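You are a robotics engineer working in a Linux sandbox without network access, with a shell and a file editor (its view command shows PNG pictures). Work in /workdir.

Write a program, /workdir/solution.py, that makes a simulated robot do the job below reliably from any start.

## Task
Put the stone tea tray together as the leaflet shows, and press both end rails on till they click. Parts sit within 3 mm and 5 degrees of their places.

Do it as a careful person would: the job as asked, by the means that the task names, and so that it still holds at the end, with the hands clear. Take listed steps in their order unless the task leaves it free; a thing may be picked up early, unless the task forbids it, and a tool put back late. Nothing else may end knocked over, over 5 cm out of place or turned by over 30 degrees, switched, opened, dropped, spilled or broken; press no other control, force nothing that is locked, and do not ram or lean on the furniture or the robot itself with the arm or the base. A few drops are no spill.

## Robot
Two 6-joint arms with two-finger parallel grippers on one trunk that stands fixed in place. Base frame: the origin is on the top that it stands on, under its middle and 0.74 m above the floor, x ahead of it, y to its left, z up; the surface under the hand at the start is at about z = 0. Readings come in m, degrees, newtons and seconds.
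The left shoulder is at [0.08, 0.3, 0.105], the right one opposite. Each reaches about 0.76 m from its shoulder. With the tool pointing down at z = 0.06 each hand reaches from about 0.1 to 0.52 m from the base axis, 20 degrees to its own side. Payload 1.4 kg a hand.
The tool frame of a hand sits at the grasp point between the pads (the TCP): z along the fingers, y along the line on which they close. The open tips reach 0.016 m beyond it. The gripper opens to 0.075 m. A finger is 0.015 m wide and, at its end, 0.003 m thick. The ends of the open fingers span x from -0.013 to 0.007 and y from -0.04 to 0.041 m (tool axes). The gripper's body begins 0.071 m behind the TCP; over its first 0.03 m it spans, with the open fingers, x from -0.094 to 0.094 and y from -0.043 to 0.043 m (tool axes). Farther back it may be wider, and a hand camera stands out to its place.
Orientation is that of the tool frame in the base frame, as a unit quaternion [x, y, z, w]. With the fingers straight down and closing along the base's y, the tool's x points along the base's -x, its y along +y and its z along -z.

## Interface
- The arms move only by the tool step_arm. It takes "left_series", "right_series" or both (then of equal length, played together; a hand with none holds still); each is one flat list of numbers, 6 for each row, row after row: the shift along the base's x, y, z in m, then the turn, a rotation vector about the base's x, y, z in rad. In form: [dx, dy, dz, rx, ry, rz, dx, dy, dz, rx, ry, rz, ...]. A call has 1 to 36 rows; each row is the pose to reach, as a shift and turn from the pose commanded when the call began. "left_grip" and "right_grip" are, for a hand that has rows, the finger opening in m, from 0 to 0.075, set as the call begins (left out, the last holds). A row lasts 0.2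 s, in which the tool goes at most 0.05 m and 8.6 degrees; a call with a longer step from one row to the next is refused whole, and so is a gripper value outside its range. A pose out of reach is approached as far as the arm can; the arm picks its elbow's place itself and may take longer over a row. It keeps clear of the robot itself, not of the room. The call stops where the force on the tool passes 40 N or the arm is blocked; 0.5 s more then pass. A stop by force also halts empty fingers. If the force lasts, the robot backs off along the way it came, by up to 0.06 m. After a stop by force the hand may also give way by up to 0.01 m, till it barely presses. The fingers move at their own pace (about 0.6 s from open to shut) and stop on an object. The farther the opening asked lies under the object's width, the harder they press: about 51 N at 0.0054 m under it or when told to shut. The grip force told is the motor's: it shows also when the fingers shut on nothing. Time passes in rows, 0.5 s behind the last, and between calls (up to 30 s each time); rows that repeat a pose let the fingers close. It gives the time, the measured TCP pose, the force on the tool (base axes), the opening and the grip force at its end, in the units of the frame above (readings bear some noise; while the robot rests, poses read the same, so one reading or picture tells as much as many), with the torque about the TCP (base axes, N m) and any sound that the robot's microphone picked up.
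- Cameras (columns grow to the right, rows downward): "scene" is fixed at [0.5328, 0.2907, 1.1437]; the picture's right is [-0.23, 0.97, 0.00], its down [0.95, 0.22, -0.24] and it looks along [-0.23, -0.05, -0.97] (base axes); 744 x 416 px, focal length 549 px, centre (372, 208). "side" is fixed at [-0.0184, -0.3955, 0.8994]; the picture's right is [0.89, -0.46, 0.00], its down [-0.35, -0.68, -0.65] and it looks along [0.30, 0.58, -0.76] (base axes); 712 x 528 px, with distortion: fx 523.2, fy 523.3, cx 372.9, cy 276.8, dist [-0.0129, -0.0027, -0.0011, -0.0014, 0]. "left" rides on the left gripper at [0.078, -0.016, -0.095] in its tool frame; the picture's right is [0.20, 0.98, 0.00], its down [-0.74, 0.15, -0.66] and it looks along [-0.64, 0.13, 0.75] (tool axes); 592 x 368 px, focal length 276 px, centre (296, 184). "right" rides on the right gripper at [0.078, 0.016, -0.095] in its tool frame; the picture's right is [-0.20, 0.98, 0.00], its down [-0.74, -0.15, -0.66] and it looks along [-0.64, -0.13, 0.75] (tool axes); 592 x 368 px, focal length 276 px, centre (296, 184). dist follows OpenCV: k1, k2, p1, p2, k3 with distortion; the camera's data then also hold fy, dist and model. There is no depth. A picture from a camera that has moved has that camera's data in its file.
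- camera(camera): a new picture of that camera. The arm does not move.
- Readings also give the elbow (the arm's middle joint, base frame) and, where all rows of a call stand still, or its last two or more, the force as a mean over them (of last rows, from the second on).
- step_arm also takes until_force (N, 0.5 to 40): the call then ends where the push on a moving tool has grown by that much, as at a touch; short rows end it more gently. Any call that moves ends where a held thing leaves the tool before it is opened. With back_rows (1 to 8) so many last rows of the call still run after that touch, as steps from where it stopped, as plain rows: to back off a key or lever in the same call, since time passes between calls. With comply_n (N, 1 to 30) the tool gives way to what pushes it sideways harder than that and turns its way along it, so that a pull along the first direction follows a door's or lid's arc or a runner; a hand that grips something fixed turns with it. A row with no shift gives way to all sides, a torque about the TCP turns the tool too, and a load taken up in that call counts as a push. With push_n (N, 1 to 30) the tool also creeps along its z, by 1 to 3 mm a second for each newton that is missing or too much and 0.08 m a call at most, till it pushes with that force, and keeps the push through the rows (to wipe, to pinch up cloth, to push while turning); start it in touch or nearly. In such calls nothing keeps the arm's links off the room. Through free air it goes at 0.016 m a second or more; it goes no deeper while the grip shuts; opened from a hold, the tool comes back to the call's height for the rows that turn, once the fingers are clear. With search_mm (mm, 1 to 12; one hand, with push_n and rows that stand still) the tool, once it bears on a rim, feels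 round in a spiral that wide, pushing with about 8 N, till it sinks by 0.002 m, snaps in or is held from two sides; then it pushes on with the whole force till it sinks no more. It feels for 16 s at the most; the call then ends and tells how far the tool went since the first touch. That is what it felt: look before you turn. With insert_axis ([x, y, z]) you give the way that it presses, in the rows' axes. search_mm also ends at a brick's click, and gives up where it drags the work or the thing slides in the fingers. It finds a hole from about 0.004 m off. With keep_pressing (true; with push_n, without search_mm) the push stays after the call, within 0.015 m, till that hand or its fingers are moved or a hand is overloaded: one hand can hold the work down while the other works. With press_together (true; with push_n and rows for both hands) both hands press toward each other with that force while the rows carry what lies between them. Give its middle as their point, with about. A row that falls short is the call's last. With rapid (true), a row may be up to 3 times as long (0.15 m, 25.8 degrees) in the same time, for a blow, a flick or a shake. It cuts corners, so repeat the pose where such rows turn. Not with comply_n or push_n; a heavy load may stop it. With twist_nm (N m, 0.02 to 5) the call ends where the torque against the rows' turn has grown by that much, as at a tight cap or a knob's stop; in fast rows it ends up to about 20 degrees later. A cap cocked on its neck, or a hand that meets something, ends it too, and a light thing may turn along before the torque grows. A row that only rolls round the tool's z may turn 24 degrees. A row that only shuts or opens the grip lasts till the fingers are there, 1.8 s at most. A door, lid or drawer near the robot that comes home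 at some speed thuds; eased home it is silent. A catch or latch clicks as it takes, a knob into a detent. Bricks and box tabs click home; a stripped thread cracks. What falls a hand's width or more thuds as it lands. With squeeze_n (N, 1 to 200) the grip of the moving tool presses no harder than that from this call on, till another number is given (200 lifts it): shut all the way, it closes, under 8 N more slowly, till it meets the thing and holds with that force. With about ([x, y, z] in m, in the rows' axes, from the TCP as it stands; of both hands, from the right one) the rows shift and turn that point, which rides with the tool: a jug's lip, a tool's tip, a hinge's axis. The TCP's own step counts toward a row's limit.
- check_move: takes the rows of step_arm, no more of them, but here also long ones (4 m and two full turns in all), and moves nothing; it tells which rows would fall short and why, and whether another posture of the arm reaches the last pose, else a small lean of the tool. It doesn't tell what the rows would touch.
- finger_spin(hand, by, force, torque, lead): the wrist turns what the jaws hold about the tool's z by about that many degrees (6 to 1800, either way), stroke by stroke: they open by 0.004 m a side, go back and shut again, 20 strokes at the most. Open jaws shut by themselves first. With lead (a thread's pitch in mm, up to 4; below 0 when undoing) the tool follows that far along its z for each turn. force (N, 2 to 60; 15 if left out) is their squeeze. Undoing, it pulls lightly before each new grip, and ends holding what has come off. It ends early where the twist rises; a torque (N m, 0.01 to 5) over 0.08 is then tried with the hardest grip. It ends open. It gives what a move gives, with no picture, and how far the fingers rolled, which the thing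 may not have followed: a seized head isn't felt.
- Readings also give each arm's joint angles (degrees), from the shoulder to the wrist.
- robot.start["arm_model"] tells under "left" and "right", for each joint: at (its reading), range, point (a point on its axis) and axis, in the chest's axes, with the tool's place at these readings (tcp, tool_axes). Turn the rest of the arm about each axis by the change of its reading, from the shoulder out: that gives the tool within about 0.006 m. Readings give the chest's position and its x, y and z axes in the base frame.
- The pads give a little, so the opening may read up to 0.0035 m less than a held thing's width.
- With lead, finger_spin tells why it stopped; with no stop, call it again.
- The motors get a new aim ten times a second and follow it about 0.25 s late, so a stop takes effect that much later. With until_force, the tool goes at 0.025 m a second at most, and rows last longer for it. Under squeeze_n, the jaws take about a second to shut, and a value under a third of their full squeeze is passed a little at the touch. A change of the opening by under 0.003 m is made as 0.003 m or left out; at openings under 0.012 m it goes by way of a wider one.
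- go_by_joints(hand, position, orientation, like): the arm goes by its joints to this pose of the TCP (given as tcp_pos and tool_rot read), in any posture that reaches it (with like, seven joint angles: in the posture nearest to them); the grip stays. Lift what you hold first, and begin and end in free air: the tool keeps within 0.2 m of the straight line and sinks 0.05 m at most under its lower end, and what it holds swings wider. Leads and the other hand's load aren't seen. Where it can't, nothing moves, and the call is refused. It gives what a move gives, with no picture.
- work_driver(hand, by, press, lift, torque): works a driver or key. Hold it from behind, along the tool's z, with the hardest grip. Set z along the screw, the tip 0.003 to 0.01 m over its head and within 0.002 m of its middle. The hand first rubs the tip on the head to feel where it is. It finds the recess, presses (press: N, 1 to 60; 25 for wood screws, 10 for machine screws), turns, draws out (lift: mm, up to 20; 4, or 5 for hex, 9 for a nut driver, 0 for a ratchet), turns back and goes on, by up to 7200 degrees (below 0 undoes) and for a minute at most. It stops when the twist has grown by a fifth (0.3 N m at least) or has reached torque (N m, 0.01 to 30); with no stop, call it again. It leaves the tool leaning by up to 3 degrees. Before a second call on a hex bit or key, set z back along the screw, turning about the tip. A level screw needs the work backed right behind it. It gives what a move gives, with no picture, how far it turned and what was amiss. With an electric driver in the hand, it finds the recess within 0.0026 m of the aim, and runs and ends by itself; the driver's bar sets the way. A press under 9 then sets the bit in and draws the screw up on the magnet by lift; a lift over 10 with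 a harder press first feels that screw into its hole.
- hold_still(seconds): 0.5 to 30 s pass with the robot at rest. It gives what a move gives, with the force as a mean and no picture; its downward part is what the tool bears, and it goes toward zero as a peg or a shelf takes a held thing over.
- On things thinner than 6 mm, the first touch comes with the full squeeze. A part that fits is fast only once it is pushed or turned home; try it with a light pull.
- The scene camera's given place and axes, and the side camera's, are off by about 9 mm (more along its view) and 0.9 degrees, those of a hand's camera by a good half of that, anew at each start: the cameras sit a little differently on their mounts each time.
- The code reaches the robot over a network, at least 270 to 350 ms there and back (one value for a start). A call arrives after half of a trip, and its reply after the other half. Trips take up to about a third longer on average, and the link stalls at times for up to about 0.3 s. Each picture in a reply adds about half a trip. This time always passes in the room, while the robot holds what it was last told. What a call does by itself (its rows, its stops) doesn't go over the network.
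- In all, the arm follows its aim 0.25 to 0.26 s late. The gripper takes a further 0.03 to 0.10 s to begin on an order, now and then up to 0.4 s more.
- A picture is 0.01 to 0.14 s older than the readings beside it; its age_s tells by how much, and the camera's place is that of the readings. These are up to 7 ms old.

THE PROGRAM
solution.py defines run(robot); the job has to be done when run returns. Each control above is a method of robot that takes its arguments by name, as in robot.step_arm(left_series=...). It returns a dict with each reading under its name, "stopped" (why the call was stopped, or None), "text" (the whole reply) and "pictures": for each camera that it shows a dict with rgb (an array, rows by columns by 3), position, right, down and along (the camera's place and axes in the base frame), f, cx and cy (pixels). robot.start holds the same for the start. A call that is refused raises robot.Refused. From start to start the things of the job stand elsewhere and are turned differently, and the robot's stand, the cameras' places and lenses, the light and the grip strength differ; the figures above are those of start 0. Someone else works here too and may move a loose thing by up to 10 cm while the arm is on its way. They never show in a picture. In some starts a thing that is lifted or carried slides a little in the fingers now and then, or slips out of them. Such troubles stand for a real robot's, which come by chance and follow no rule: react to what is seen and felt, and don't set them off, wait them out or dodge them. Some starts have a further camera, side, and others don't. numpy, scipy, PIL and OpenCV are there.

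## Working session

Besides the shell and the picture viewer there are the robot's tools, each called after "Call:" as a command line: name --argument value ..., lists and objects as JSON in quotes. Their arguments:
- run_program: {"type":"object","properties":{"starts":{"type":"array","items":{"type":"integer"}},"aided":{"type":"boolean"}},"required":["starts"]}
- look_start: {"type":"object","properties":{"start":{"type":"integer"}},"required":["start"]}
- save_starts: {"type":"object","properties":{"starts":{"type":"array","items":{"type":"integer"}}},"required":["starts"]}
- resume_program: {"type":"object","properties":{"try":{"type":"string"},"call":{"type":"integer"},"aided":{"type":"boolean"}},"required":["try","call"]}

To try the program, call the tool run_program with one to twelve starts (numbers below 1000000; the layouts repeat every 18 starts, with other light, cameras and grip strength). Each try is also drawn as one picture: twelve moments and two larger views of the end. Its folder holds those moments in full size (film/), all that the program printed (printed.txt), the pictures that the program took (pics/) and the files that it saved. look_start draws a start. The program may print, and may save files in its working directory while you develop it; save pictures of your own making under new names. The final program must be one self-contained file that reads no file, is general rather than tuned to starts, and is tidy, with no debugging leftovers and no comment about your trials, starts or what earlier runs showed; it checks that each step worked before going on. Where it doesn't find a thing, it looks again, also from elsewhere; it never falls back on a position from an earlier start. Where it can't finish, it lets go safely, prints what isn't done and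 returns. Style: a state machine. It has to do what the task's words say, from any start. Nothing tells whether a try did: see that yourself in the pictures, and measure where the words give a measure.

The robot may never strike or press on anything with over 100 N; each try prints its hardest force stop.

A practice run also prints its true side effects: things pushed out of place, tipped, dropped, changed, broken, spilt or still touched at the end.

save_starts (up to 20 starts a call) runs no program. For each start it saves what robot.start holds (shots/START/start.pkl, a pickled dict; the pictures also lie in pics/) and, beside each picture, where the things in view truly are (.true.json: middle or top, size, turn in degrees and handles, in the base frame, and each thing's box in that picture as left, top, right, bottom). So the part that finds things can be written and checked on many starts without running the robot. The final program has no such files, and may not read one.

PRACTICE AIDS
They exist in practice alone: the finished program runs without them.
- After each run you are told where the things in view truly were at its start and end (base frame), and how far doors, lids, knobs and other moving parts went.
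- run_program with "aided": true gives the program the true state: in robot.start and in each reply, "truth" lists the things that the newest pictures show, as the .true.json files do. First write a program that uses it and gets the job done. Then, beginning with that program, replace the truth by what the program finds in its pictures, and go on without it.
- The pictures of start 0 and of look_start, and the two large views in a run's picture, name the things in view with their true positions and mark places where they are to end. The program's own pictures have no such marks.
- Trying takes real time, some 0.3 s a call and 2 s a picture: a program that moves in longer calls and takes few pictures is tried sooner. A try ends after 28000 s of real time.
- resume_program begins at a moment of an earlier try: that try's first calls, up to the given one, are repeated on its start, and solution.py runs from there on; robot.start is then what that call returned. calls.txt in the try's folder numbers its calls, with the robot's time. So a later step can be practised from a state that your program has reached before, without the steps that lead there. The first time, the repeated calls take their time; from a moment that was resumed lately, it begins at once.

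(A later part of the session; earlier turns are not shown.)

```bash
cd /workdir; wc -l src/*; cat src/a_geom.py src/b_shapes.py
```

```text
  311 src/a_geom.py
  221 src/b_shapes.py
  167 src/c_vision.py
  205 src/d_survey.py
  165 src/e_arm.py
  180 src/f_plan.py
  122 src/g_senses.py
  362 src/h_job.py
 1733 total
"""Puts the stone tea tray together: drip pan, bearers, pale slats, dark slats, end rails.

Lengths are in metres and joint angles in degrees; poses are 4 x 4 matrices, and small
changes of a pose are 6-vectors (shift, rotation vector). A Kalman filter holds the poses
of all things and cameras together with the errors of the arms, and every picture feeds it
through a match of model edges. The job itself is the state machine `Assembly`.
"""
import itertools
from collections import namedtuple
from dataclasses import dataclass

import cv2
import numpy as np
from scipy.ndimage import gaussian_filter1d
from scipy.spatial.transform import Rotation

MM = 1e-3
DEG = np.pi / 180
cv2.setNumThreads(1)


# ---------------------------------------------------------------- poses

def pose(position=(0, 0, 0), rotation=np.eye(3)):
    T = np.eye(4)
    T[:3, :3], T[:3, 3] = rotation, position
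    return T


def shift(x=0.0, y=0.0, z=0.0):
    return pose((x, y, z))


def turn(axis, degrees):
    """Rotation about the x, y or z axis."""
    i, j = {"x": (1, 2), "y": (2, 0), "z": (0, 1)}[axis]
    T = np.eye(4)
    T[i, i] = T[j, j] = np.cos(degrees * DEG)
    T[j, i] = np.sin(degrees * DEG)
    T[i, j] = -T[j, i]
    return T


def inverse(T):
    return pose(-T[:3, :3].T @ T[:3, 3], T[:3, :3].T)


def exp(step):
    return pose(step[:3], cv2.Rodrigues(np.array(step[3:], float))[0])


def log(T):
    return np.concatenate([T[:3, 3], Rotation.from_matrix(T[:3, :3]).as_rotvec()])


def apply(T, points):
    return np.asarray(points) @ T[:3, :3].T + T[:3, 3]


def adjoint(T):
    """Carries a small change of pose from the axes of T to the axes that T is given in."""
    x, y, z = T[:3, 3]
    A = np.zeros((6, 6))
    A[:3, :3] = A[3:, 3:] = T[:3, :3]
    A[:3, 3:] = np.array([[0, -z, y], [z, 0, -x], [-y, x, 0]]) @ T[:3, :3]
    return A


def heading(T):
    return np.arctan2(T[1, 0], T[0, 0]) / DEG


def level(T, height=0.0):
    """The level pose with the same place on the table and the same heading."""
    return shift(*T[:2, 3], height) @ turn("z", heading(T))


def apart(A, B):
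    """Distance between two poses as seen from above."""
    return np.linalg.norm((A - B)[:2, 3])


def spread(x=0.0, y=0.0, z=0.0, roll=0.0, pitch=0.0, yaw=0.0):
    """Standard deviations of a pose, from millimetres and degrees."""
    return np.array([x * MM, y * MM, z * MM, roll * DEG, pitch * DEG, yaw * DEG])


def covariance(sigma):
    """From standard deviations, or from a matrix whose columns are independent deviations."""
    return np.diag(np.square(sigma)) if np.ndim(sigma) == 1 else sigma @ sigma.T


# ---------------------------------------------------------------- arm kinematics

SIDE = {"left": 1, "right": -1}
DOWN = np.diag([-1.0, 1.0, -1.0, 1.0])
TCP_FROM_WRIST = np.array([0.044, 0, 0.1663])
UPPER_ARM, FOREARM, ELBOW_OFFSET, WRIST_LINK = 0.264, 0.245, 0.06, 0.074
JOINT_MIN = np.array([-148.0, -88, 2, -88, -88, -118])
JOINT_MAX = np.array([148.0, 118, 175, 88, 88, 118])
JOINT_AXES = (2, 1, 1, 1, 0, 2)


def arm_base(hand):
    return shift(0.06, 0.3 * SIDE[hand], 0.105)


def links(base, q):
    """The frames of the six joints and, last, that of the tool."""
    steps = (turn("z", q[0]),
             shift(x=0.02) @ turn("y", q[1]),
             shift(z=UPPER_ARM) @ turn("y", q[2] - 90),
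             shift(FOREARM, 0, ELBOW_OFFSET) @ turn("y", q[3] - 90),
             shift(z=-WRIST_LINK) @ turn("x", q[4]),
             turn("z", q[5]),
             DOWN @ pose(TCP_FROM_WRIST))
    return np.array(list(itertools.accumulate(steps, np.matmul, initial=base))[1:])


def solve_joints(base, T):
    """Joint angles for a tool pose, regardless of their limits; None if it is too far."""
    T = inverse(base) @ T
    wrist = T[:3, 3] - T[:3, :3] @ TCP_FROM_WRIST
    swing = np.arctan2(wrist[1], wrist[0])
    R = turn("z", -swing / DEG) @ T @ DOWN
    pitch = np.arctan2(R[0, 2], R[2, 2])
    out = np.hypot(wrist[0], wrist[1]) - 0.02 + WRIST_LINK * np.sin(pitch)
    up = wrist[2] + WRIST_LINK * np.cos(pitch)
    lower = np.hypot(FOREARM, ELBOW_OFFSET)
    cosine = (out ** 2 + up ** 2 - UPPER_ARM ** 2 - lower ** 2) / (2 * UPPER_ARM * lower)
    if abs(cosine) > 0.97:
        return None
    bend = np.arccos(cosine)
    shoulder = np.arctan2(out, up) - np.arctan2(lower * np.sin(bend), UPPER_ARM + lower * cosine)
    elbow = bend + np.arctan2(ELBOW_OFFSET, FOREARM)
    return np.array([swing, shoulder, elbow, pitch + np.pi - shoulder - elbow,
                     -np.arcsin(np.clip(R[1, 2], -1, 1)), np.arctan2(R[1, 0], R[1, 1])]) / DEG


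def joint_room(q):
    """Degrees left to the nearest joint limit."""
    return -np.inf if q is None else min((q - JOINT_MIN).min(), (JOINT_MAX - q).min())


def gravity_torques(frames):
    joints, axes = frames[:6, :3, 3], frames[range(6), :3, JOINT_AXES]
    centres = np.vstack([joints[0], (joints[1:4] + joints[2:5]) / 2, joints[4],
                         apply(frames[6], (-0.035, 0, -0.09))])
    weights = 9.81 * np.triu(np.tile([0, 1.5, 1.0, 0.45, 0.4, 0.7], (6, 1)))
    levers = weights @ centres - weights.sum(1)[:, None] * joints
    return levers[:, 0] * axes[:, 1] - levers[:, 1] * axes[:, 0]


def camera_mount(hand):
    along = np.array([-0.6429, 0.1331 * SIDE[hand], 0.7543])
    along /= np.linalg.norm(along)
    right = np.array([along[1], -along[0], 0]) / np.hypot(along[0], along[1])
    return pose((0.078, -0.016 * SIDE[hand], -0.0945), np.column_stack([right, np.cross(along, right), along]))


# ---------------------------------------------------------------- the filter

class Filter:
    """Joint covariance of all that is estimated; each member keeps its own mean."""

    def __init__(self):
        self.cov = np.zeros((0, 0))
        self.members = []

    def enrol(self, member, sigma):
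        size = len(self.cov)
        self.cov = np.pad(self.cov, (0, len(sigma)))
        self.members.append(member)
        member.slot = slice(size, size + len(sigma))
        self.blur(member.slot, sigma)

    def blur(self, slot, sigma):
        self.cov[slot, slot] += covariance(sigma)

    def fade(self, slot, keep):
        self.cov[slot] *= np.reshape(keep, (-1, 1))
        self.cov[:, slot] *= keep

    def select(self, slot):
        return np.eye(len(self.cov))[slot]

    def replace(self, slot, J):
        """Makes a member a linear function of all that was estimated so far."""
        change = np.eye(len(self.cov))
        change[slot] = J
        self.cov = change @ self.cov @ change.T

    def surprise(self, J, residual):
        return residual @ np.linalg.solve(J @ self.cov @ J.T + np.eye(len(J)), residual)

    def update(self, J, residual):
        """Takes in measurements whose noise has unit variance."""
        cross = self.cov @ J.T
        gain = np.linalg.solve(J @ cross + np.eye(len(J)), cross.T).T
        self.cov -= gain @ cross.T
        self.cov = (self.cov + self.cov.T) / 2
        step = gain @ residual
        for member in self.members:
            member.correct(step[member.slot])


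class Frame:
    """An uncertain pose, given in the base frame or in a parent that carries it."""

    def __init__(self, estimate, local, sigma, parent=None):
        self.filter, self.local, self.parent = estimate, local, parent
        estimate.enrol(self, sigma)

    @property
    def world(self):
        return self.local if self.parent is None else self.parent.world @ self.local

    def jacobian(self):
        J = np.zeros((6, len(self.filter.cov))) if self.parent is None else self.parent.jacobian()
        J[:, self.slot] += adjoint(self.world)
        return J

    def against(self, other):
        """Jacobian of this pose as seen from another frame, in its own axes."""
        return adjoint(inverse(self.world)) @ (self.jacobian() - (0 if other is None else other.jacobian()))

    def correct(self, step):
        self.local = self.local @ exp(step)

    def loosen(self, sigma):
        self.filter.blur(self.slot, sigma)

    def reset(self, local, sigma, parent=None):
        self.local, self.parent = local, parent
        self.filter.fade(self.slot, 0.0)
        self.loosen(sigma)

    def move(self, offset):
        """Takes another frame on the same body for this one."""
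        self.filter.replace(self.slot, adjoint(inverse(offset)) @ self.filter.select(self.slot))
        self.local = self.local @ offset

    def pin(self, local, sigma):
        """Takes in the knowledge that the pose is this one, as far as the deviations are finite."""
        self.filter.update(self.filter.select(self.slot) / sigma[:, None], log(inverse(self.local) @ local) / sigma)

    def attach(self, parent):
        """Hands the frame over to another parent without moving it."""
        self.filter.replace(self.slot, self.against(parent))
        self.local = self.world if parent is None else inverse(parent.world) @ self.world
        self.parent = parent


class Tool:
    """Where the tool truly is for given joint readings.

    Each joint has a fixed offset, a sag under gravity, a backlash, and a rest that changes
    whenever it moves.
    """
    REST = np.array([0.07, 0.04, 0.04, 0.06, 0.06, 0.06])
    DRIFT = np.array([0.01, 0.015, 0.015, 0.025, 0.025, 0.025])

    def __init__(self, estimate, hand, q):
        self.filter, self.q, self.slack = estimate, q, np.zeros(6)
        lean = exp([0, 0, 0, 0.25 * DEG * SIDE[hand], -0.75 * DEG, 0])
        self.base = Frame(estimate, arm_base(hand) @ lean, spread(6, 5, 3, 0.3, 0.3, 0))
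        self.errors = np.array([np.zeros(6), [0, 0.035, 0.02, 0.3, 0.5, 0],
                                [-0.14, -0.04, -0.02, -0.02, -0.02, -0.02], np.zeros(6)])
        estimate.enrol(self, np.concatenate([[1, 0.7, 1.2, 3, 3, 3], [0, 0.03, 0.06, 0.3, 0.4, 0.1],
                                             [0.04, 0.02, 0.02, 0.02, 0.02, 0.02], self.REST]))
        self.correct(np.zeros(24))

    def correct(self, step):
        self.errors = self.errors + step.reshape(4, 6)
        self.frames = links(self.base.local, self.q + self.deviation(self.q))
        self.world = self.frames[6]

    def factors(self, q):
        return np.array([np.ones(6), gravity_torques(links(self.base.local, q)), self.slack, np.ones(6)])

    def deviation(self, q):
        return (self.errors * self.factors(q)).sum(0)

    def twists(self):
        """Motion of the tool for one degree of each joint."""
        axes = self.frames[range(6), :3, JOINT_AXES]
        return np.hstack([np.cross(self.frames[:6, :3, 3], axes), axes]).T * DEG

    def jacobian(self):
        J = self.base.jacobian()
        J[:, self.slot] = np.tile(self.twists(), 4) * self.factors(self.q).ravel()
        return J

    def moved_to(self, q, slack=None):
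        """Takes new joint readings; `slack` tells on which side the backlash now lies."""
        travel = q - self.q
        keep = np.exp(-np.abs(travel) / 0.6)
        rest = slice(self.slot.stop - 6, self.slot.stop)
        self.filter.fade(rest, keep)
        self.filter.blur(rest, self.REST * np.sqrt(1 - keep ** 2))
        self.filter.blur(slice(self.slot.start, self.slot.start + 6), self.DRIFT * np.sqrt(np.abs(travel).max() / 30))
        self.errors[3] *= keep
        self.q, self.slack = q, np.clip(self.slack + travel / 0.14, -1, 1) if slack is None else slack
        self.correct(np.zeros(24))

    def at(self, q):
        return links(self.base.local, q + self.deviation(q))[6]

    def readings_for(self, T):
        q = solve_joints(self.base.local, T)
        return None if q is None else q - self.deviation(q - self.errors[0])


# ---------------------------------------------------------------- shapes

Edge = namedtuple("Edge", "start end inward on_top contrast")
UP = np.array([0.0, 0, 1])
RED, BLUE, YELLOW = np.array([1.0, 0, 0]), np.array([0.0, 0, 1]), np.array([0.0, 1, -1])
SIGNS = (1, -1)


class Shape:
    """Solid boxes and sampled edges of a thing, given in millimetres.

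    The origin is the middle of the underside and x runs lengthwise. Each edge points inward
    to its own face; `contrast` tells whether that face has more (1) or less (-1) of the
    shape's colour than the table behind it, and a top face is lighter than the side below it.
    `vague` is how far the rounding of an edge may seem to shift it, and `pegs` are pale spots.
    """

    def __init__(self, boxes, edges, colour, vague=0.1, pegs=()):
        self.boxes = np.sort(np.array(boxes, float), axis=1) * MM
        self.low, self.high = self.boxes[:, 0].min(0), self.boxes[:, 1].max(0)
        self.colour, self.vague, self.pegs = colour, vague * MM, np.reshape(pegs, (-1, 3)) * MM
        rows = []
        for number, edge in enumerate(edges):
            start, run = np.array(edge.start, float), np.subtract(edge.end, edge.start)
            length = np.linalg.norm(run)
            count = int(np.clip(length / 2.5, 1, 4 + length / 9))
            rows += [[*(start + run * (k + 1) / (count + 1)) * MM, *run / length, *edge.inward,
                      edge.on_top, edge.contrast, number] for k in range(count)]
        rows = np.array(rows).reshape(-1, 12)
        self.points, self.directions, self.inward = rows[:, :3], rows[:, 3:6], rows[:, 6:9]
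        self.on_top, self.contrast, self.edge = rows[:, 9] > 0, rows[:, 10], rows[:, 11].astype(int)


def outline(x0, x1, y, z, contrast, on_top=True, hollow=False, corner=0):
    """The edges of a level rectangle: of a top face, of a hole in one, or of a foot."""
    sense = -1 if hollow else 1
    sides = [((x0 + corner, s * y, z), (x1 - corner, s * y, z), (0, -s * sense, 0)) for s in SIGNS]
    ends = [((x, corner - y, z), (x, y - corner, z), (s * sense, 0, 0)) for x, s in ((x0, 1), (x1, -1))]
    return [Edge(a, b, inward if on_top else UP, on_top, contrast) for a, b, inward in sides + ends]


def bar_shape(length, width, height, bevel, colour, contrast, pegs=()):
    x, y = length / 2, width / 2
    edges = outline(-x, x, y - bevel, height, contrast) + outline(-x, x, y, 1, 0, on_top=False)
    return Shape([[(-x, -y, 0), (x, y, height)]], edges, colour, 0.15 + bevel / 3, pegs)


TOOTH_ENDS = [-95.5] + [notch + s * 7 for notch in range(-75, 76, 25) for s in (-1, 1)] + [95.5]
TEETH = list(zip(TOOTH_ENDS[::2], TOOTH_ENDS[1::2]))
NOTCHES = list(zip(TOOTH_ENDS[1::2], TOOTH_ENDS[2::2]))


def bearer_shape():
    boxes, edges = [[(-95.5, -6, 0), (95.5, 6, 11)]], outline(-95.5, 95.5, 6, 2.2, 0, on_top=False)
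    for x0, x1 in TEETH:
        boxes.append([(x0, -6, 11), (x1, 6, 17.8)])
        edges += outline(x0, x1, 6, 17.8, 1)
    for x0, x1 in NOTCHES:
        edges += outline(x0, x1, 6, 11, 1)
    return Shape(boxes, edges, YELLOW)


def comb_shape():
    """A bearer on its side."""
    boxes = [[(-95.5, -1.5, 0), (95.5, 9.5, 12)]] + [[(x0, -9.5, 0), (x1, -1.5, 12)] for x0, x1 in TEETH]
    corners = [(x, y) for x0, x1 in TEETH for x, y in ((x0, -1.5), (x0, -9), (x1, -9), (x1, -1.5))]
    corners = np.array([(x, y, 12) for x, y in corners + [(95.5, 9.5), (-95.5, 9.5), corners[0]]])
    edges = [Edge(a, b, np.cross(UP, np.sign(b - a)), True, 1) for a, b in zip(corners, corners[1:])]
    return Shape(boxes, edges + [Edge((-95.5, 9.5, 1), (95.5, 9.5, 1), UP, False, 0)], YELLOW, 0.2)


def pan_shape():
    boxes = [[(-118, -85, 0), (118, 85, 2)], [(-24, -4, 2), (24, 4, 20)]]
    boxes += [[(117 * s, -75, 0), (118 * s, 75, 18)] for s in SIGNS]
    boxes += [[(-108, 84 * s, 0), (108, 85 * s, 18)] for s in SIGNS]
    rim = [edge._replace(on_top=False) for edge in outline(-118, 118, 85, 18, 1, corner=14)]
    fin = outline(-23.6, 23.6, 3.6, 20, -1, corner=1) + outline(-24, 24, 4, 2, -1, on_top=False, corner=1)
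    return Shape(boxes, rim + fin, BLUE, 0.3)


def tray_shape():
    boxes = [[(-135, -102, 0), (135, 102, 8)]]
    edges = outline(-135, 135, 102, 54, -1) + outline(-135, 135, 102, 2.3, -1, on_top=False)
    for s in SIGNS:
        boxes += [[(121 * s, -102, 0), (135 * s, 102, 54)], [(-135, 88 * s, 0), (135, 102 * s, 30)],
                  [(-135, 96 * s, 0), (135, 102 * s, 54)]]
        edges.append(Edge((121 * s, -88, 54), (121 * s, 88, 54), (s, 0, 0), True, 0))
        for x0, x1 in ((-121, -76.5), (-63.5, 63.5), (76.5, 121)):
            boxes.append([(x0, 88 * s, 0), (x1, 102 * s, 54)])
            edges.append(Edge((x0, 88 * s, 54), (x1, 88 * s, 54), (0, s, 0), True, 0))
        for t in SIGNS:
            edges.append(Edge((135 * t, 102 * s, 2), (135 * t, 102 * s, 54), (-t, -s, 0), False, 0))
            edges.append(Edge((63.5 * t, 96 * s, 54), (76.5 * t, 96 * s, 54), (0, s, 0), True, 1))
            edges += [Edge((x * t, 88 * s, 54), (x * t, 96 * s, 54), (side * t, 0, 0), True, 1)
                      for x, side in ((63.5, -1), (76.5, 1))]
            for out in (turn("z", angle)[:3, 0] for angle in range(0, 360, 60)):
                rim = np.array([120 * t, 95 * s, 54]) + 3.4 * out
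                edges.append(Edge(rim - np.cross(UP, out), rim + np.cross(UP, out), out, True, 1))
    return Shape(boxes, edges, RED)


FINGER_OUTER = np.array([(6.0, 3.1, 13.0), (6.2, 7.5, -12.0), (6.2, 23.0, -49.1), (3.0, 26.4, -56.6)])
FINGER_INNER = np.array([(-7.3, 0, 11.8), (-17.6, 0.05, 0.7), (-35.3, 1.3, -19.2)])
FINGER_SOLIDS = (np.vstack([FINGER_OUTER[:2], FINGER_INNER[:2], (6, 0, 16), (6, 3, 16), (-7, 0, 16), (6, 0, -12)]),
                 np.vstack([FINGER_OUTER[1:], FINGER_INNER[1:], (6, 0, -12), (7, 0, -62), (7, 26, -62),
                            (-70, 1.5, -60)]))
PALM = np.array(list(itertools.product((-60, 7.5), (-66, 66), (-60, -85))))


def finger_shape(gap):
    edges = []
    for s in SIGNS:
        outer, inner = ((line + (0, gap / 2 / MM, 0)) * (1, s, 1) for line in (FINGER_OUTER, FINGER_INNER))
        edges += [Edge(a, b, (0, -s, 0), False, -1) for a, b in zip(outer, outer[1:])]
        if gap > 0.05:
            edges += [Edge(a, b, (0, s, 0), False, -1) for a, b in zip(inner, inner[1:])]
    return Shape([[(0, 0, 0), (0, 0, 0)]], edges, RED, 0)


@dataclass
class Grip:
    """How a part is taken: how far from its middle, how far above its underside, and its width there.
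    The spare offsets do for carrying it, but not for putting it in."""
    offsets: tuple
    depth: float
    width: float
    spare: tuple = ()


@dataclass
class Stroke:
    """A stage of putting a part in. In so many rows it comes to `goal`: the heights of its leading
    and its trailing end above the seat, and its shift towards the leading end. Meanwhile it feels
    for its opening in waves along it, across it and about the leading end, given as (width, rows)."""
    rows: int
    goal: tuple
    along: tuple = (0, 1)
    across: tuple = (0, 1)
    about: tuple = (0, 1)


@dataclass
class Fit:
    """How a part goes in: the tray guides it from `entry` above its seat, and it comes to rest
    at `rest` with `play` to each side."""
    entry: float
    rest: float
    play: float
    strokes: tuple


@dataclass(eq=False)
class Kind:
    """A sort of thing, the height at which it lies about, and its seats in the tray. A part that
    has fallen over is a kind of its own, with the pose of the `upright` part in its frame."""
    name: str
    shape: Shape
    rest: float = 0
    grip: Grip = None
    fit: Fit = None
    seats: list = ()
    upright: np.ndarray = None


def notches(*numbers):
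    return [shift(0, (number - 4) * 25 * MM, 41 * MM) for number in numbers]


def crosswise(x, z):
    return [shift(s * x * MM, 0, z * MM) @ turn("z", 90) for s in SIGNS]


PAN_FIT = Fit(46 * MM, 0, 3 * MM, (Stroke(0, (48, 48, 0)), Stroke(7, (37, 37, 0), (1.5, 7), (1.5, 5))))
BEARER_FIT = Fit(24 * MM, 0, 0.5 * MM, (Stroke(0, (26, 30, -2.5)),
                                        Stroke(18, (17, 28, -2.5), across=(3, 7)),
                                        Stroke(3, (17, 26, 2)),
                                        Stroke(18, (13, 16, 1.5), about=(1.1, 7))))
SLAT_FIT = Fit(13 * MM, 0, 1 * MM, (Stroke(0, (15, 19, -4)),
                                    Stroke(3, (8, 18, -4)),
                                    Stroke(3, (8, 17, 3)),
                                    Stroke(4, (8, 9, 3)),
                                    Stroke(16, (0, 2, 0), across=(2, 7), about=(0.5, 11))))
RAIL_FIT = Fit(11 * MM, 1.5 * MM, 0.4 * MM, (Stroke(0, (11.5, 18, -1.3)),
                                             Stroke(64, (5, 18, -1.3), (4.2, 7), (3, 30)),
                                             Stroke(3, (4, 13, -0.5)),
                                             Stroke(32, (2, 3, 0), (0.9, 5), about=(1.2, 8))))
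BEARER_GRIP = Grip((37.5 * MM,), 4 * MM, 12 * MM, (-37.5 * MM, 62.5 * MM, -62.5 * MM))
SLAT_GRIP = Grip((0,), 3.5 * MM, 13 * MM, (45 * MM, -45 * MM, 95 * MM, -95 * MM))
RAIL_GRIP = Grip((45 * MM, 70 * MM, -45 * MM, -70 * MM), 4 * MM, 30 * MM)
TRAY = Kind("stone tray", tray_shape())
LEAFLET = Kind("leaflet", Shape([[(0, -210, 0), (120, 210, 330)]], [], BLUE))
BLOCK = Kind("rail block", bar_shape(110, 40, 14, 0, YELLOW, 1))
PAN = Kind("drip pan", pan_shape(), 0, Grip((0,), 6 * MM, 8 * MM), PAN_FIT, [shift(z=8.3 * MM)])
BEARER = Kind("bearer", bearer_shape(), 0, BEARER_GRIP, BEARER_FIT, crosswise(70, 30))
PALE_SLAT = Kind("pale slat", bar_shape(240, 13, 13, 0, YELLOW, 1), 0, SLAT_GRIP, SLAT_FIT, notches(1, 3, 4, 5, 7))
DARK_SLAT = Kind("dark slat", bar_shape(240, 13, 13, 0.15, RED, -1), 0, SLAT_GRIP, SLAT_FIT, notches(2, 6))
RAIL = Kind("end rail", bar_shape(204, 30, 12, 0.35, RED, -1), 13 * MM, RAIL_GRIP, RAIL_FIT, crosswise(120, 54))
LEAFLET_STEPS = (PAN, BEARER, PALE_SLAT, DARK_SLAT, RAIL)


def fallen(kind, shape, roll):
    """The postures of a part that has rolled on to its side or its back."""
    width, height = (shape.high - shape.low)[1:]
    upright = shift(z=height / 2) @ turn("x", roll) @ shift(z=-(width if roll == 90 else height) / 2)
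    grip = Grip(kind.grip.offsets + kind.grip.spare, max(3 * MM, height - 12 * MM), width)
    lying = Kind(kind.name, shape, grip=grip, upright=upright)
    return [(lying, shift(z=-kind.rest) @ turn("z", end)) for end in range(0, 360, 2 * roll)]


def tipped(side):
    """A rail that leans on its pegs and one long edge."""
    return shift(0, side * 15 * MM, -RAIL.rest) @ turn("x", -side * 42) @ shift(0, -side * 15 * MM)


POSTURES = {kind: [(kind, np.eye(4))] for kind in LEAFLET_STEPS}
POSTURES[BEARER] += fallen(BEARER, comb_shape(), 90) + fallen(BEARER, bar_shape(191, 12, 19, 0, YELLOW, 1), 180)
POSTURES[RAIL] += [(RAIL, tipped(side)) for side in SIGNS]
POSTURES[RAIL] += fallen(RAIL, bar_shape(204, 12, 30, 0.35, RED, -1, [(95 * s, 13, 15) for s in SIGNS]), 90)
POSTURES[RAIL] += fallen(RAIL, bar_shape(204, 30, 12, 0.35, RED, -1, [(95 * s, 0, 20) for s in SIGNS]), 180)
```

```bash
cd /workdir; cat src/c_vision.py src/d_survey.py
```

```text
# ---------------------------------------------------------------- matching edges in a picture

Match = namedtuple("Match", "rows residual quality ends count pose")
EDGE_LEVEL = 8.0


def picture_pose(picture):
    axes = np.column_stack([picture[name] for name in ("right", "down", "along")])
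    return pose(picture["position"], Rotation.from_matrix(axes).as_matrix())


class View:
    """One picture, the frame of the camera that took it, and a mask of what the robot hides."""

    def __init__(self, picture, camera):
        self.camera, self.focal = camera, picture["f"]
        self.centre = np.array([picture["cx"], picture["cy"]]) - 0.5
        self.image = cv2.GaussianBlur(picture["rgb"].astype(np.float32), (0, 0), 0.6)
        self.hidden = np.zeros(self.image.shape[:2], np.uint8)

    def project(self, points):
        return self.focal * points[..., :2] / np.maximum(points[..., 2:], 1e-3) + self.centre

    def shows(self, pixels, border=3):
        size = np.array(self.hidden.shape[::-1]) - 1
        index = np.clip(pixels, 0, size).round().astype(int)
        inside = ((pixels > border) & (pixels < size - border)).all(-1)
        return inside & (self.hidden[index[..., 1], index[..., 0]] == 0)

    def hide(self, points, margin):
        """Masks the convex outline of points that are given in the camera's frame."""
        hull = cv2.convexHull(self.project(points).clip(-5000, 5000).round().astype(np.int32))
        cv2.fillConvexPoly(self.hidden, hull, 1)
        cv2.polylines(self.hidden, [hull], True, 1, 2 * margin + 1)

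    def sample(self, pixels):
        return cv2.remap(self.image, pixels.astype(np.float32), None, cv2.INTER_LINEAR,
                         borderMode=cv2.BORDER_REPLICATE)


def blocked(eye, points, boxes, grow):
    """Which lines of sight from the eye to the points pass through one of the boxes."""
    rays = (points - eye)[:, None]
    rays = np.where(np.abs(rays) < 1e-9, 1e-9, rays)
    a, b = (boxes[:, 0] - grow - eye) / rays, (boxes[:, 1] + grow - eye) / rays
    enter, leave = np.minimum(a, b).max(-1), np.maximum(a, b).min(-1)
    return ((enter < leave) & (enter < 1) & (leave > 0)).any(1)


class Matcher:
    """Finds the pose of a shape in a view, near a predicted pose of known covariance."""

    def __init__(self, view, shape, predicted, cov, blockers=(), on_table=True):
        self.view, self.shape, self.predicted, self.on_table = view, shape, predicted, on_table
        self.cov = cov + np.diag(spread(0.05, 0.05, 0.05, 0.01, 0.01, 0.01) ** 2)
        self.stiffness = np.linalg.inv(self.cov)
        self.clear = np.ones(len(shape.points), bool)
        for seen, boxes in blockers:
            points = apply(inverse(seen) @ predicted, shape.points)
            self.clear &= ~blocked(inverse(seen)[:3, 3], points, boxes, 0.8 * MM)

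    def visible(self, T):
        points = apply(T, self.shape.points)
        shown = self.clear & (points[:, 2] > 0.03) & self.view.shows(self.view.project(points))
        shown[shown] = ~blocked(inverse(T)[:3, 3], self.shape.points[shown], self.shape.boxes, -0.15 * MM)
        return np.flatnonzero(shown)

    def geometry(self, T, chosen):
        """Pixels of the samples, their edges' normals, and how a change of pose moves them across."""
        own = self.shape.points[chosen]
        points = apply(T, own)
        pixels = self.view.project(points)
        tangents = self.view.project(apply(T, own + 1e-4 * self.shape.directions[chosen])) - pixels
        normals = tangents[:, ::-1] * (-1, 1) / (np.linalg.norm(tangents, axis=1, keepdims=True) + 1e-12)
        depth = points[:, 2:]
        pull = np.hstack([normals, -(normals * points[:, :2]).sum(1, keepdims=True) / depth])
        pull = self.view.focal / depth * pull @ T[:3, :3]
        return pixels, normals, np.hstack([pull, np.cross(own, pull)])

    def strengths(self, T, chosen, pixels, normals, J, reach):
        """Edge strength across each sample, in steps of half a pixel."""
        shape = self.shape
        offsets = np.arange(-reach - 1, reach + 1.01, 0.5)
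        grid = pixels[:, None] + offsets[:, None] * normals[:, None]
        tangents = (normals[:, ::-1] * (1, -1))[:, None]
        colours = sum(self.view.sample(grid + k * tangents) for k in (-1.5, 0, 1.5)) / 3
        change = colours[:, 3:-1] - colours[:, 1:-3]
        strength = np.linalg.norm(change, axis=-1) / np.sqrt(colours[:, 2:-2].mean(-1) / 200 + 0.25)
        inward, contrast = shape.inward[chosen], shape.contrast[chosen]
        crease = shape.on_top[chosen] & (((inverse(T)[:3, 3] - shape.points[chosen]) * inward).sum(1) < 0)
        expected = np.where(crease, 1, contrast if self.on_table else np.maximum(contrast, 0))
        expected = expected * np.sign((J[:, :3] * inward).sum(1))
        signed = np.where(crease[:, None], change.sum(-1), change @ shape.colour) * expected[:, None]
        return offsets[2:-2], np.where(signed < 0, 0.15, 1) * strength, self.view.shows(grid[:, 2:-2], 1)

    def search(self, T, scale, random):
        """Coarse-to-fine random search among the poses that the covariance allows."""
        chosen = self.visible(T)
        if len(chosen) < 8:
            return T
        chosen = chosen[::1 + len(chosen) // 250]
        pixels, normals, J = self.geometry(T, chosen)
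        root = np.linalg.cholesky(self.cov) * scale
        reach = int(np.clip(3 * np.percentile(np.linalg.norm(J @ root, axis=1), 95), 4, 60))
        offsets, strength, shown = self.strengths(T, chosen, pixels, normals, J, reach)
        score = shown * strength ** 2 / (strength ** 2 + 4 * EDGE_LEVEL ** 2)
        score = np.pad(score - 0.7 * gaussian_filter1d(score, 16, axis=1), ((0, 0), (1, 1)))
        score *= (6 / np.bincount(self.shape.edge[chosen])[self.shape.edge[chosen]].clip(3, 20))[:, None] ** 0.5
        so_far = log(inverse(self.predicted) @ T)
        steps = np.vstack([np.zeros(6), random.normal(size=(2500, 6)) @ root.T * 1.2])
        blur = reach / 10
        for _ in range(6):
            blurred = gaussian_filter1d(score, max(1, 2 * blur), axis=1) * max(1, blur) ** 0.7
            index = ((steps @ J.T + reach) * 2 + 1.5).astype(int).clip(0, len(offsets) + 1)
            total = blurred[np.arange(len(J)), index].sum(1)
            total -= 0.4 * (((steps + so_far) @ self.stiffness) * (steps + so_far)).sum(1)
            best = steps[np.argsort(-total)[:25]]
            near = np.linalg.cholesky(np.linalg.inv(2 * self.stiffness + 5 * J.T @ J / len(J) / max(blur, 0.5) ** 2))
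            steps = np.vstack([best, np.repeat(best, 32, 0) + random.normal(size=(800, 6)) @ near.T])
            blur *= 0.6
        return T @ exp(best[0])

    def refine(self, T):
        """Pulls each sample to its nearest edge; gives what the picture alone says of the pose."""
        for tolerance in (2.5, 1.7, 1.2, 1.0, 0.8):
            chosen = self.visible(T)
            if len(chosen) < 8:
                return None
            pixels, normals, J = self.geometry(T, chosen)
            offsets, strength, shown = self.strengths(T, chosen, pixels, normals, J, 6)
            before, middle, after = strength[:, :-2], strength[:, 1:-1], strength[:, 2:]
            sure = (middle > before) & (middle >= after) & shown[:, :-2] & shown[:, 2:]
            sure = sure * middle ** 2 / (middle ** 2 + EDGE_LEVEL ** 2)
            peak = np.arange(len(J)), (sure / (1 + (offsets[1:-1] / tolerance / 1.5) ** 2)).argmax(1)
            bulge = np.minimum((before - 2 * middle + after)[peak], -1e-6)
            found = offsets[1:-1][peak[1]] + 0.25 * np.clip((before - after)[peak] / bulge, -1, 1)
            edge = self.shape.edge[chosen]
            vague = self.shape.vague * self.view.focal / apply(T, self.shape.points[chosen])[:, 2]
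            so_far, step = log(inverse(self.predicted) @ T), np.zeros(6)
            for _ in range(3):
                miss = found - J @ step
                support = sure[peak] / (1 + miss ** 2 / (tolerance ** 2 + 2 * vague ** 2)) ** 2
                weight = support / (0.3 + (0.035 + vague ** 2) * np.bincount(edge, support)[edge])
                information, pull = (J.T * weight) @ J, (J.T * weight) @ found
                step = np.linalg.solve(information + self.stiffness, pull - self.stiffness @ so_far)
            T = T @ exp(step)
        values, vectors = np.linalg.eigh(information)
        values = np.sqrt(values.clip(1e-3))
        rows = values[:, None] * vectors.T
        agrees = sure[peak] * (np.abs(miss) < np.hypot(1.25, 2 * vague))
        across = np.abs(self.shape.directions[chosen, 1]) > 0.9
        ends = agrees[across].mean() if across.sum() > 2 else None
        self.detail = (chosen, pixels, normals, found, miss, agrees, J)
        return Match(rows, vectors.T @ pull / values + rows @ so_far, agrees.mean(), ends, len(chosen), T)

    def run(self):
        T, random = self.predicted, np.random.default_rng(0)
        chosen = self.visible(T)
        if len(chosen) < 8:
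            return None
        J = self.geometry(T, chosen)[2]
        doubt = np.sqrt(((J @ self.cov) * J).sum(1).max())
        for scale in (1, 0.6, 0.3)[:np.searchsorted((1.2, 3, 10), doubt)]:
            T = self.search(T, scale, random)
        return self.refine(T)


# ---------------------------------------------------------------- finding things on the table

Plate = namedtuple("Plate", "image seen")
PLATE_ORIGIN, PLATE_STEP, PLATE_SIZE = np.array([-0.06, -0.95]), 2.5 * MM, (350, 760)


class Sighting:
    """A thing as a fixed camera saw it; its place follows what is learnt about that camera."""

    def __init__(self, kind, T, score=1.0, camera=None, to_camera=np.eye(4)):
        self.kind, self.score, self.camera = kind, score, camera
        self.seen, self.height = to_camera @ T, T[2, 3]

    @property
    def pose(self):
        if self.camera is None:
            return self.seen
        T, eye = self.camera.world @ self.seen, self.camera.world[:3, 3]
        return pose(eye + (T[:3, 3] - eye) * (self.height - eye[2]) / (T[2, 3] - eye[2])) @ turn("z", heading(T))


def plate_points():
    return PLATE_ORIGIN + PLATE_STEP * np.stack(np.meshgrid(*map(np.arange, PLATE_SIZE), indexing="ij"), -1)


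def flatten(views, height):
    """The level plane at a height, as a camera's views show it where the robot leaves it free."""
    points = np.concatenate([plate_points(), np.full((*PLATE_SIZE, 1), height)], -1)
    total, count = np.zeros((*PLATE_SIZE, 3), np.float32), np.zeros(PLATE_SIZE, np.float32)
    for view in views:
        local = apply(inverse(view.camera.world), points)
        pixels = view.project(local)
        seen = view.shows(pixels, 1) & (local[..., 2] > 0.05)
        total += view.sample(pixels) * seen[..., None]
        count += seen
    return Plate(total / np.maximum(count, 1)[..., None], count > 0)


def strip(x0, x1, y, count):
    return np.column_stack([np.linspace(x0, x1, count), np.full(count, y)]) * MM


def ring(x, y, count):
    """Points round a rectangle, leaving out its corners."""
    along, across = (strip(20 - a, a - 20, b, count) for a, b in ((x, y), (y, x)))
    return np.vstack([along, -along, across[:, ::-1], -across[:, ::-1]])


class Overview:
    """Colour cues in the views of one camera, and templates that find the things in them."""

    def __init__(self, views):
        self.low, self.high = flatten(views, 0.012), flatten(views, 0.05)
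        self.source, self.eye = (views[0].camera, inverse(views[0].camera.world)), views[0].camera.world[:3, 3]
        bare, self.table_colour = self.bare_table()
        self.cues = {**self.colour_cues(self.low), "stone": self.colour_cues(self.high)["stone"]}
        _, labels, stats, _ = cv2.connectedComponentsWithStats(cv2.morphologyEx(bare, cv2.MORPH_OPEN, np.ones((7, 7))))
        large = np.flatnonzero(stats[1:, cv2.CC_STAT_AREA] > 0.15 * stats[1:, cv2.CC_STAT_AREA].max(initial=0)) + 1
        if not len(large):
            raise Setback("the table is not in sight")
        self.top = np.zeros(PLATE_SIZE, np.uint8)
        cv2.fillConvexPoly(self.top, cv2.convexHull(cv2.findNonZero(np.isin(labels, large).astype(np.uint8))), 1)
        self.open = cv2.erode(self.top, np.ones((3, 3))).astype(np.float32)
        for foot in ((0, 0, 0.02), (0.06, 0.3, 0), (0.06, -0.3, 0)):
            self.claim(pose(foot), -np.array([0.04, 0.1 if foot[1] else 0.04, 0]), np.array([0.04, 0.1 if foot[1] else 0.04, 0]), 0)

    def bare_table(self):
        """Where the table is bare, and its colour everywhere, as light and soft shadows shade it."""
        x, y = plate_points().transpose(2, 0, 1)
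        logs = np.log(self.low.image + 1)
        tints = cv2.blur(np.diff(logs, axis=-1), (3, 3))
        ahead = self.low.seen & (x > 0.05) & (x < 0.5) & (np.abs(y) < 0.45)
        samples = tints[ahead][::7]
        crowd = [(np.abs(samples - tint).max(1) < 0.06).sum() for tint in samples[::20]]
        bare = self.low.seen & (np.abs(tints - samples[::20][np.argmax(crowd)]).max(-1) < 0.09)
        level = np.median(logs[bare & ahead], axis=0)
        bare &= logs[..., 0] > level[0] - 1
        for _ in range(3):
            for radius, trust in ((51, 1e-3), (21, 0.05)):
                near = [cv2.blur(cv2.blur(field.astype(np.float32), (radius, radius)), (radius, radius))
                        for field in (logs * bare[..., None], bare)]
                level = (near[0] + trust * level) / (near[1][..., None] + trust)
            bare = self.low.seen & (np.abs(tints - np.diff(level, axis=-1)).max(-1) < 0.06) & (np.abs(logs - level)[..., 0] < 0.25)
        return bare.astype(np.uint8), np.exp(level)

    def colour_cues(self, plate):
        red, green, blue = ((plate.image + 1) / self.table_colour).transpose(2, 0, 1)
        hue = np.log(green / red)
        grey = ((hue - 0.12) / 0.12).clip(0, 1)
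        pale = np.minimum(green - 1, 2.5 * (green - blue)).clip(-0.05, 0.6)
        too_light = np.maximum(pale - 0.12, green - 1.4).clip(0)
        cues = {"table": ((0.17 - hue) / 0.07).clip(0, 1) * ((red - 0.3) / 0.15).clip(0, 1),
                "pale": pale,
                "dark": (0.5 * (0.85 - red).clip(0) + hue.clip(-0.1, 0.25) - 3 * too_light).clip(-0.02),
                "stone": grey * ((0.85 - red) / 0.15).clip(0, 1),
                "white": grey * ((np.minimum(green, blue) - 0.9) / 0.4).clip(0, 1) * ((blue / green - 0.85) / 0.1).clip(0, 1)}
        return {name: np.where(plate.seen, cue, np.nan).astype(np.float32) for name, cue in cues.items()}

    @staticmethod
    def cells(places, points):
        """Plate coordinates of template points, for rows of x, y and heading."""
        cos, sin = np.cos(places[:, 2:] * DEG), np.sin(places[:, 2:] * DEG)
        x = places[:, :1] + cos * points[:, 0] - sin * points[:, 1] - PLATE_ORIGIN[0]
        y = places[:, 1:2] + sin * points[:, 0] + cos * points[:, 1] - PLATE_ORIGIN[1]
        return (y / PLATE_STEP).astype(np.float32), (x / PLATE_STEP).astype(np.float32)

    def read(self, cue, places, points):
        image = self.cues[cue] if isinstance(cue, str) else cue
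        return cv2.remap(image, *self.cells(places, points), cv2.INTER_LINEAR,
                         borderMode=cv2.BORDER_CONSTANT, borderValue=np.nan)

    def share(self, cue, places, points, unseen=0.4):
        return np.nan_to_num(self.read(cue, places, points), nan=unseen).mean(1)

    def bar_score(self, places, cue, length, width):
        """How well a bar stands out from both its flanks along its length, and not beyond."""
        beyond = length / 2 + np.array([8, 15, 22])
        stations = np.concatenate([np.linspace(5 - length / 2, length / 2 - 5, 16), beyond, -beyond])
        one, other, *flanks, free = (
            self.read(image, places, np.column_stack([stations, np.full(len(stations), y)]) * MM)
            for image, y in ((cue, 5 - width / 2), (cue, width / 2 - 5), (cue, -width / 2 - 8), (cue, width / 2 + 8), (self.open, 0)))
        ridge = (np.minimum(one, other) - np.fmax(*flanks).clip(0)) / (np.maximum(one, other) + 0.06)
        ridge = np.nan_to_num(1.3 * ridge.clip(-0.15) * free, nan=0.25)
        return 0.8 * ridge[:, :16].mean(1) + 0.2 * ridge[:, [0, 15]].mean(1) - 0.6 * ridge[:, 16:].clip(0).mean(1)

    def score(self, kind, places):
        if kind is TRAY:
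            return (self.share("stone", places, ring(128, 95, 8)) + 0.3 * self.share("stone", places, ring(132, 99, 8))
                    - 0.3 * self.share("stone", places, ring(141, 108, 8)) - 0.7 * self.share("stone", places, ring(165, 132, 8)))
        if kind is PAN:
            floor = self.share("white", places, np.vstack([ring(95, 62, 6), ring(55, 30, 3)]))
            return (floor - self.share("table", places, ring(112, 79, 8)) - 0.7 * self.share("white", places, ring(126, 93, 8))
                    - 0.4 * self.share("white", places, strip(-18, 18, 0, 5)) + 0.3 * self.share("table", places, ring(126, 93, 8)))
        length, width = (kind.shape.high - kind.shape.low)[:2] / MM
        return self.bar_score(places, "pale" if kind.shape.colour is YELLOW else "dark", length, width)

    def leaflet_score(self, places):
        """The leaflet's white foot, with no white before it or beyond its ends."""
        foot = self.share("white", places, np.vstack([strip(-200, 200, y, 14)[:, ::-1] for y in (4, 9)]))
        before = self.share("white", places, np.vstack([strip(-200, 200, y, 14)[:, ::-1] for y in (-6, -14)]))
        beside = self.share("white", places, np.vstack([strip(220, 250, 6, 3)[:, ::-1] * (1, s) for s in SIGNS]))
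        facing = np.cos((places[:, 2] - np.arctan2(places[:, 1], places[:, 0] + 0.5) / DEG) * DEG) > 0.7
        return (foot - before - 0.3 * beside) * facing

    def best_places(self, score, seeds, spacing, angles, count):
        """Local maxima of a template's score, from starting points on a grid."""
        centres = plate_points()[::spacing, ::spacing][seeds[::spacing, ::spacing]]
        if not len(centres):
            return []
        rough = np.array([score(np.column_stack([centres, np.full(len(centres), a)])) for a in angles])
        places, values = np.column_stack([centres, angles[rough.argmax(0)]]), rough.max(0)
        random, found = np.random.default_rng(0), []
        while len(found) < count and values.max() > 0.1:
            place = start = places[values.argmax()]
            for scale in (2, 1, 0.5, 0.3):
                steps = random.normal(size=(300, 3)) * (5 * MM, 2 * MM, 1) * scale
                steps[:, :2] = steps[:, :2] @ turn("z", place[2])[:2, :2].T
                tries = np.vstack([place, place + steps])
                place = tries[score(tries).argmax()]
            found.append((score(place[None])[0], place))
            offsets = (places[:, :2] - start[:2]) @ turn("z", place[2])[:2, :2]
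            values[(np.abs(offsets) < (0.06, 0.012)).all(1)] = 0
        return sorted(found, key=lambda entry: -entry[0])

    def claim(self, T, low, high, margin):
        """Takes the patch that a thing covers out of the search for others."""
        corners = apply(T, list(itertools.product(*zip(low - margin, high + margin))))
        corners = self.eye + (corners - self.eye) * ((0.012 - self.eye[2]) / (corners[:, 2] - self.eye[2]))[:, None]
        cells = ((corners[:, :2] - PLATE_ORIGIN) / PLATE_STEP).round().astype(np.int32)
        cv2.fillConvexPoly(self.open, cv2.convexHull(np.ascontiguousarray(cells[:, ::-1])), 0)

    def sighting(self, kind, value, place):
        """Moves a find from the plane that it was made in to the height of the thing's top."""
        plane, top = (0.05, 0.054) if kind is TRAY else (0.012, kind.rest + kind.shape.high[2] - 3 * MM)
        centre = self.eye[:2] + (place[:2] - self.eye[:2]) * (top - self.eye[2]) / (plane - self.eye[2])
        return Sighting(kind, shift(*centre, kind.rest) @ turn("z", place[2]), value, *self.source)

    def find_leaflet(self):
        seeds = (self.cues["white"] > 0.5) & (cv2.dilate(self.top, np.ones((9, 9))) > 0) & (plate_points()[..., 0] > 0.3)
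        for value, place in self.best_places(self.leaflet_score, seeds, 3, np.arange(-60.0, 61, 3), 3)[:1]:
            if value > 0.45:
                T = shift(*place[:2]) @ turn("z", place[2])
                self.claim(T, np.array([0, -0.21, 0]), np.array([0.3, 0.21, 0.02]), 0.01)
                return Sighting(LEAFLET, T, value, *self.source)
        return None

    def find(self, kinds, limit, counts):
        """The best places for things of these kinds, none of them on the patch of another."""
        finds = []
        for kind in kinds:
            seeds, spacing, step = self.open > 0, 4, 6.0
            if kind not in (TRAY, PAN):
                cue = np.nan_to_num(self.cues["pale" if kind.shape.colour is YELLOW else "dark"])
                seeds, spacing, step = seeds & (cv2.GaussianBlur(cue, (0, 0), 1) > 0.05), 2, 3.0
            finds += [(value, place, kind) for value, place in self.best_places(
                lambda places: self.score(kind, places), seeds, spacing, np.arange(0, 180, step), 2 * counts[kind] + 2)]
        sightings = []
        for value, place, kind in sorted(finds, key=lambda entry: -entry[0]):
            free = self.share(self.open, place[None], strip(-50, 50, 0, 9), 0)[0]
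            if value > limit and free > 0.6 and sum(s.kind is kind for s in sightings) < counts[kind]:
                sightings.append(self.sighting(kind, value, place))
                self.claim(sightings[-1].pose, kind.shape.low, kind.shape.high, 3 * MM)
        return sightings
```

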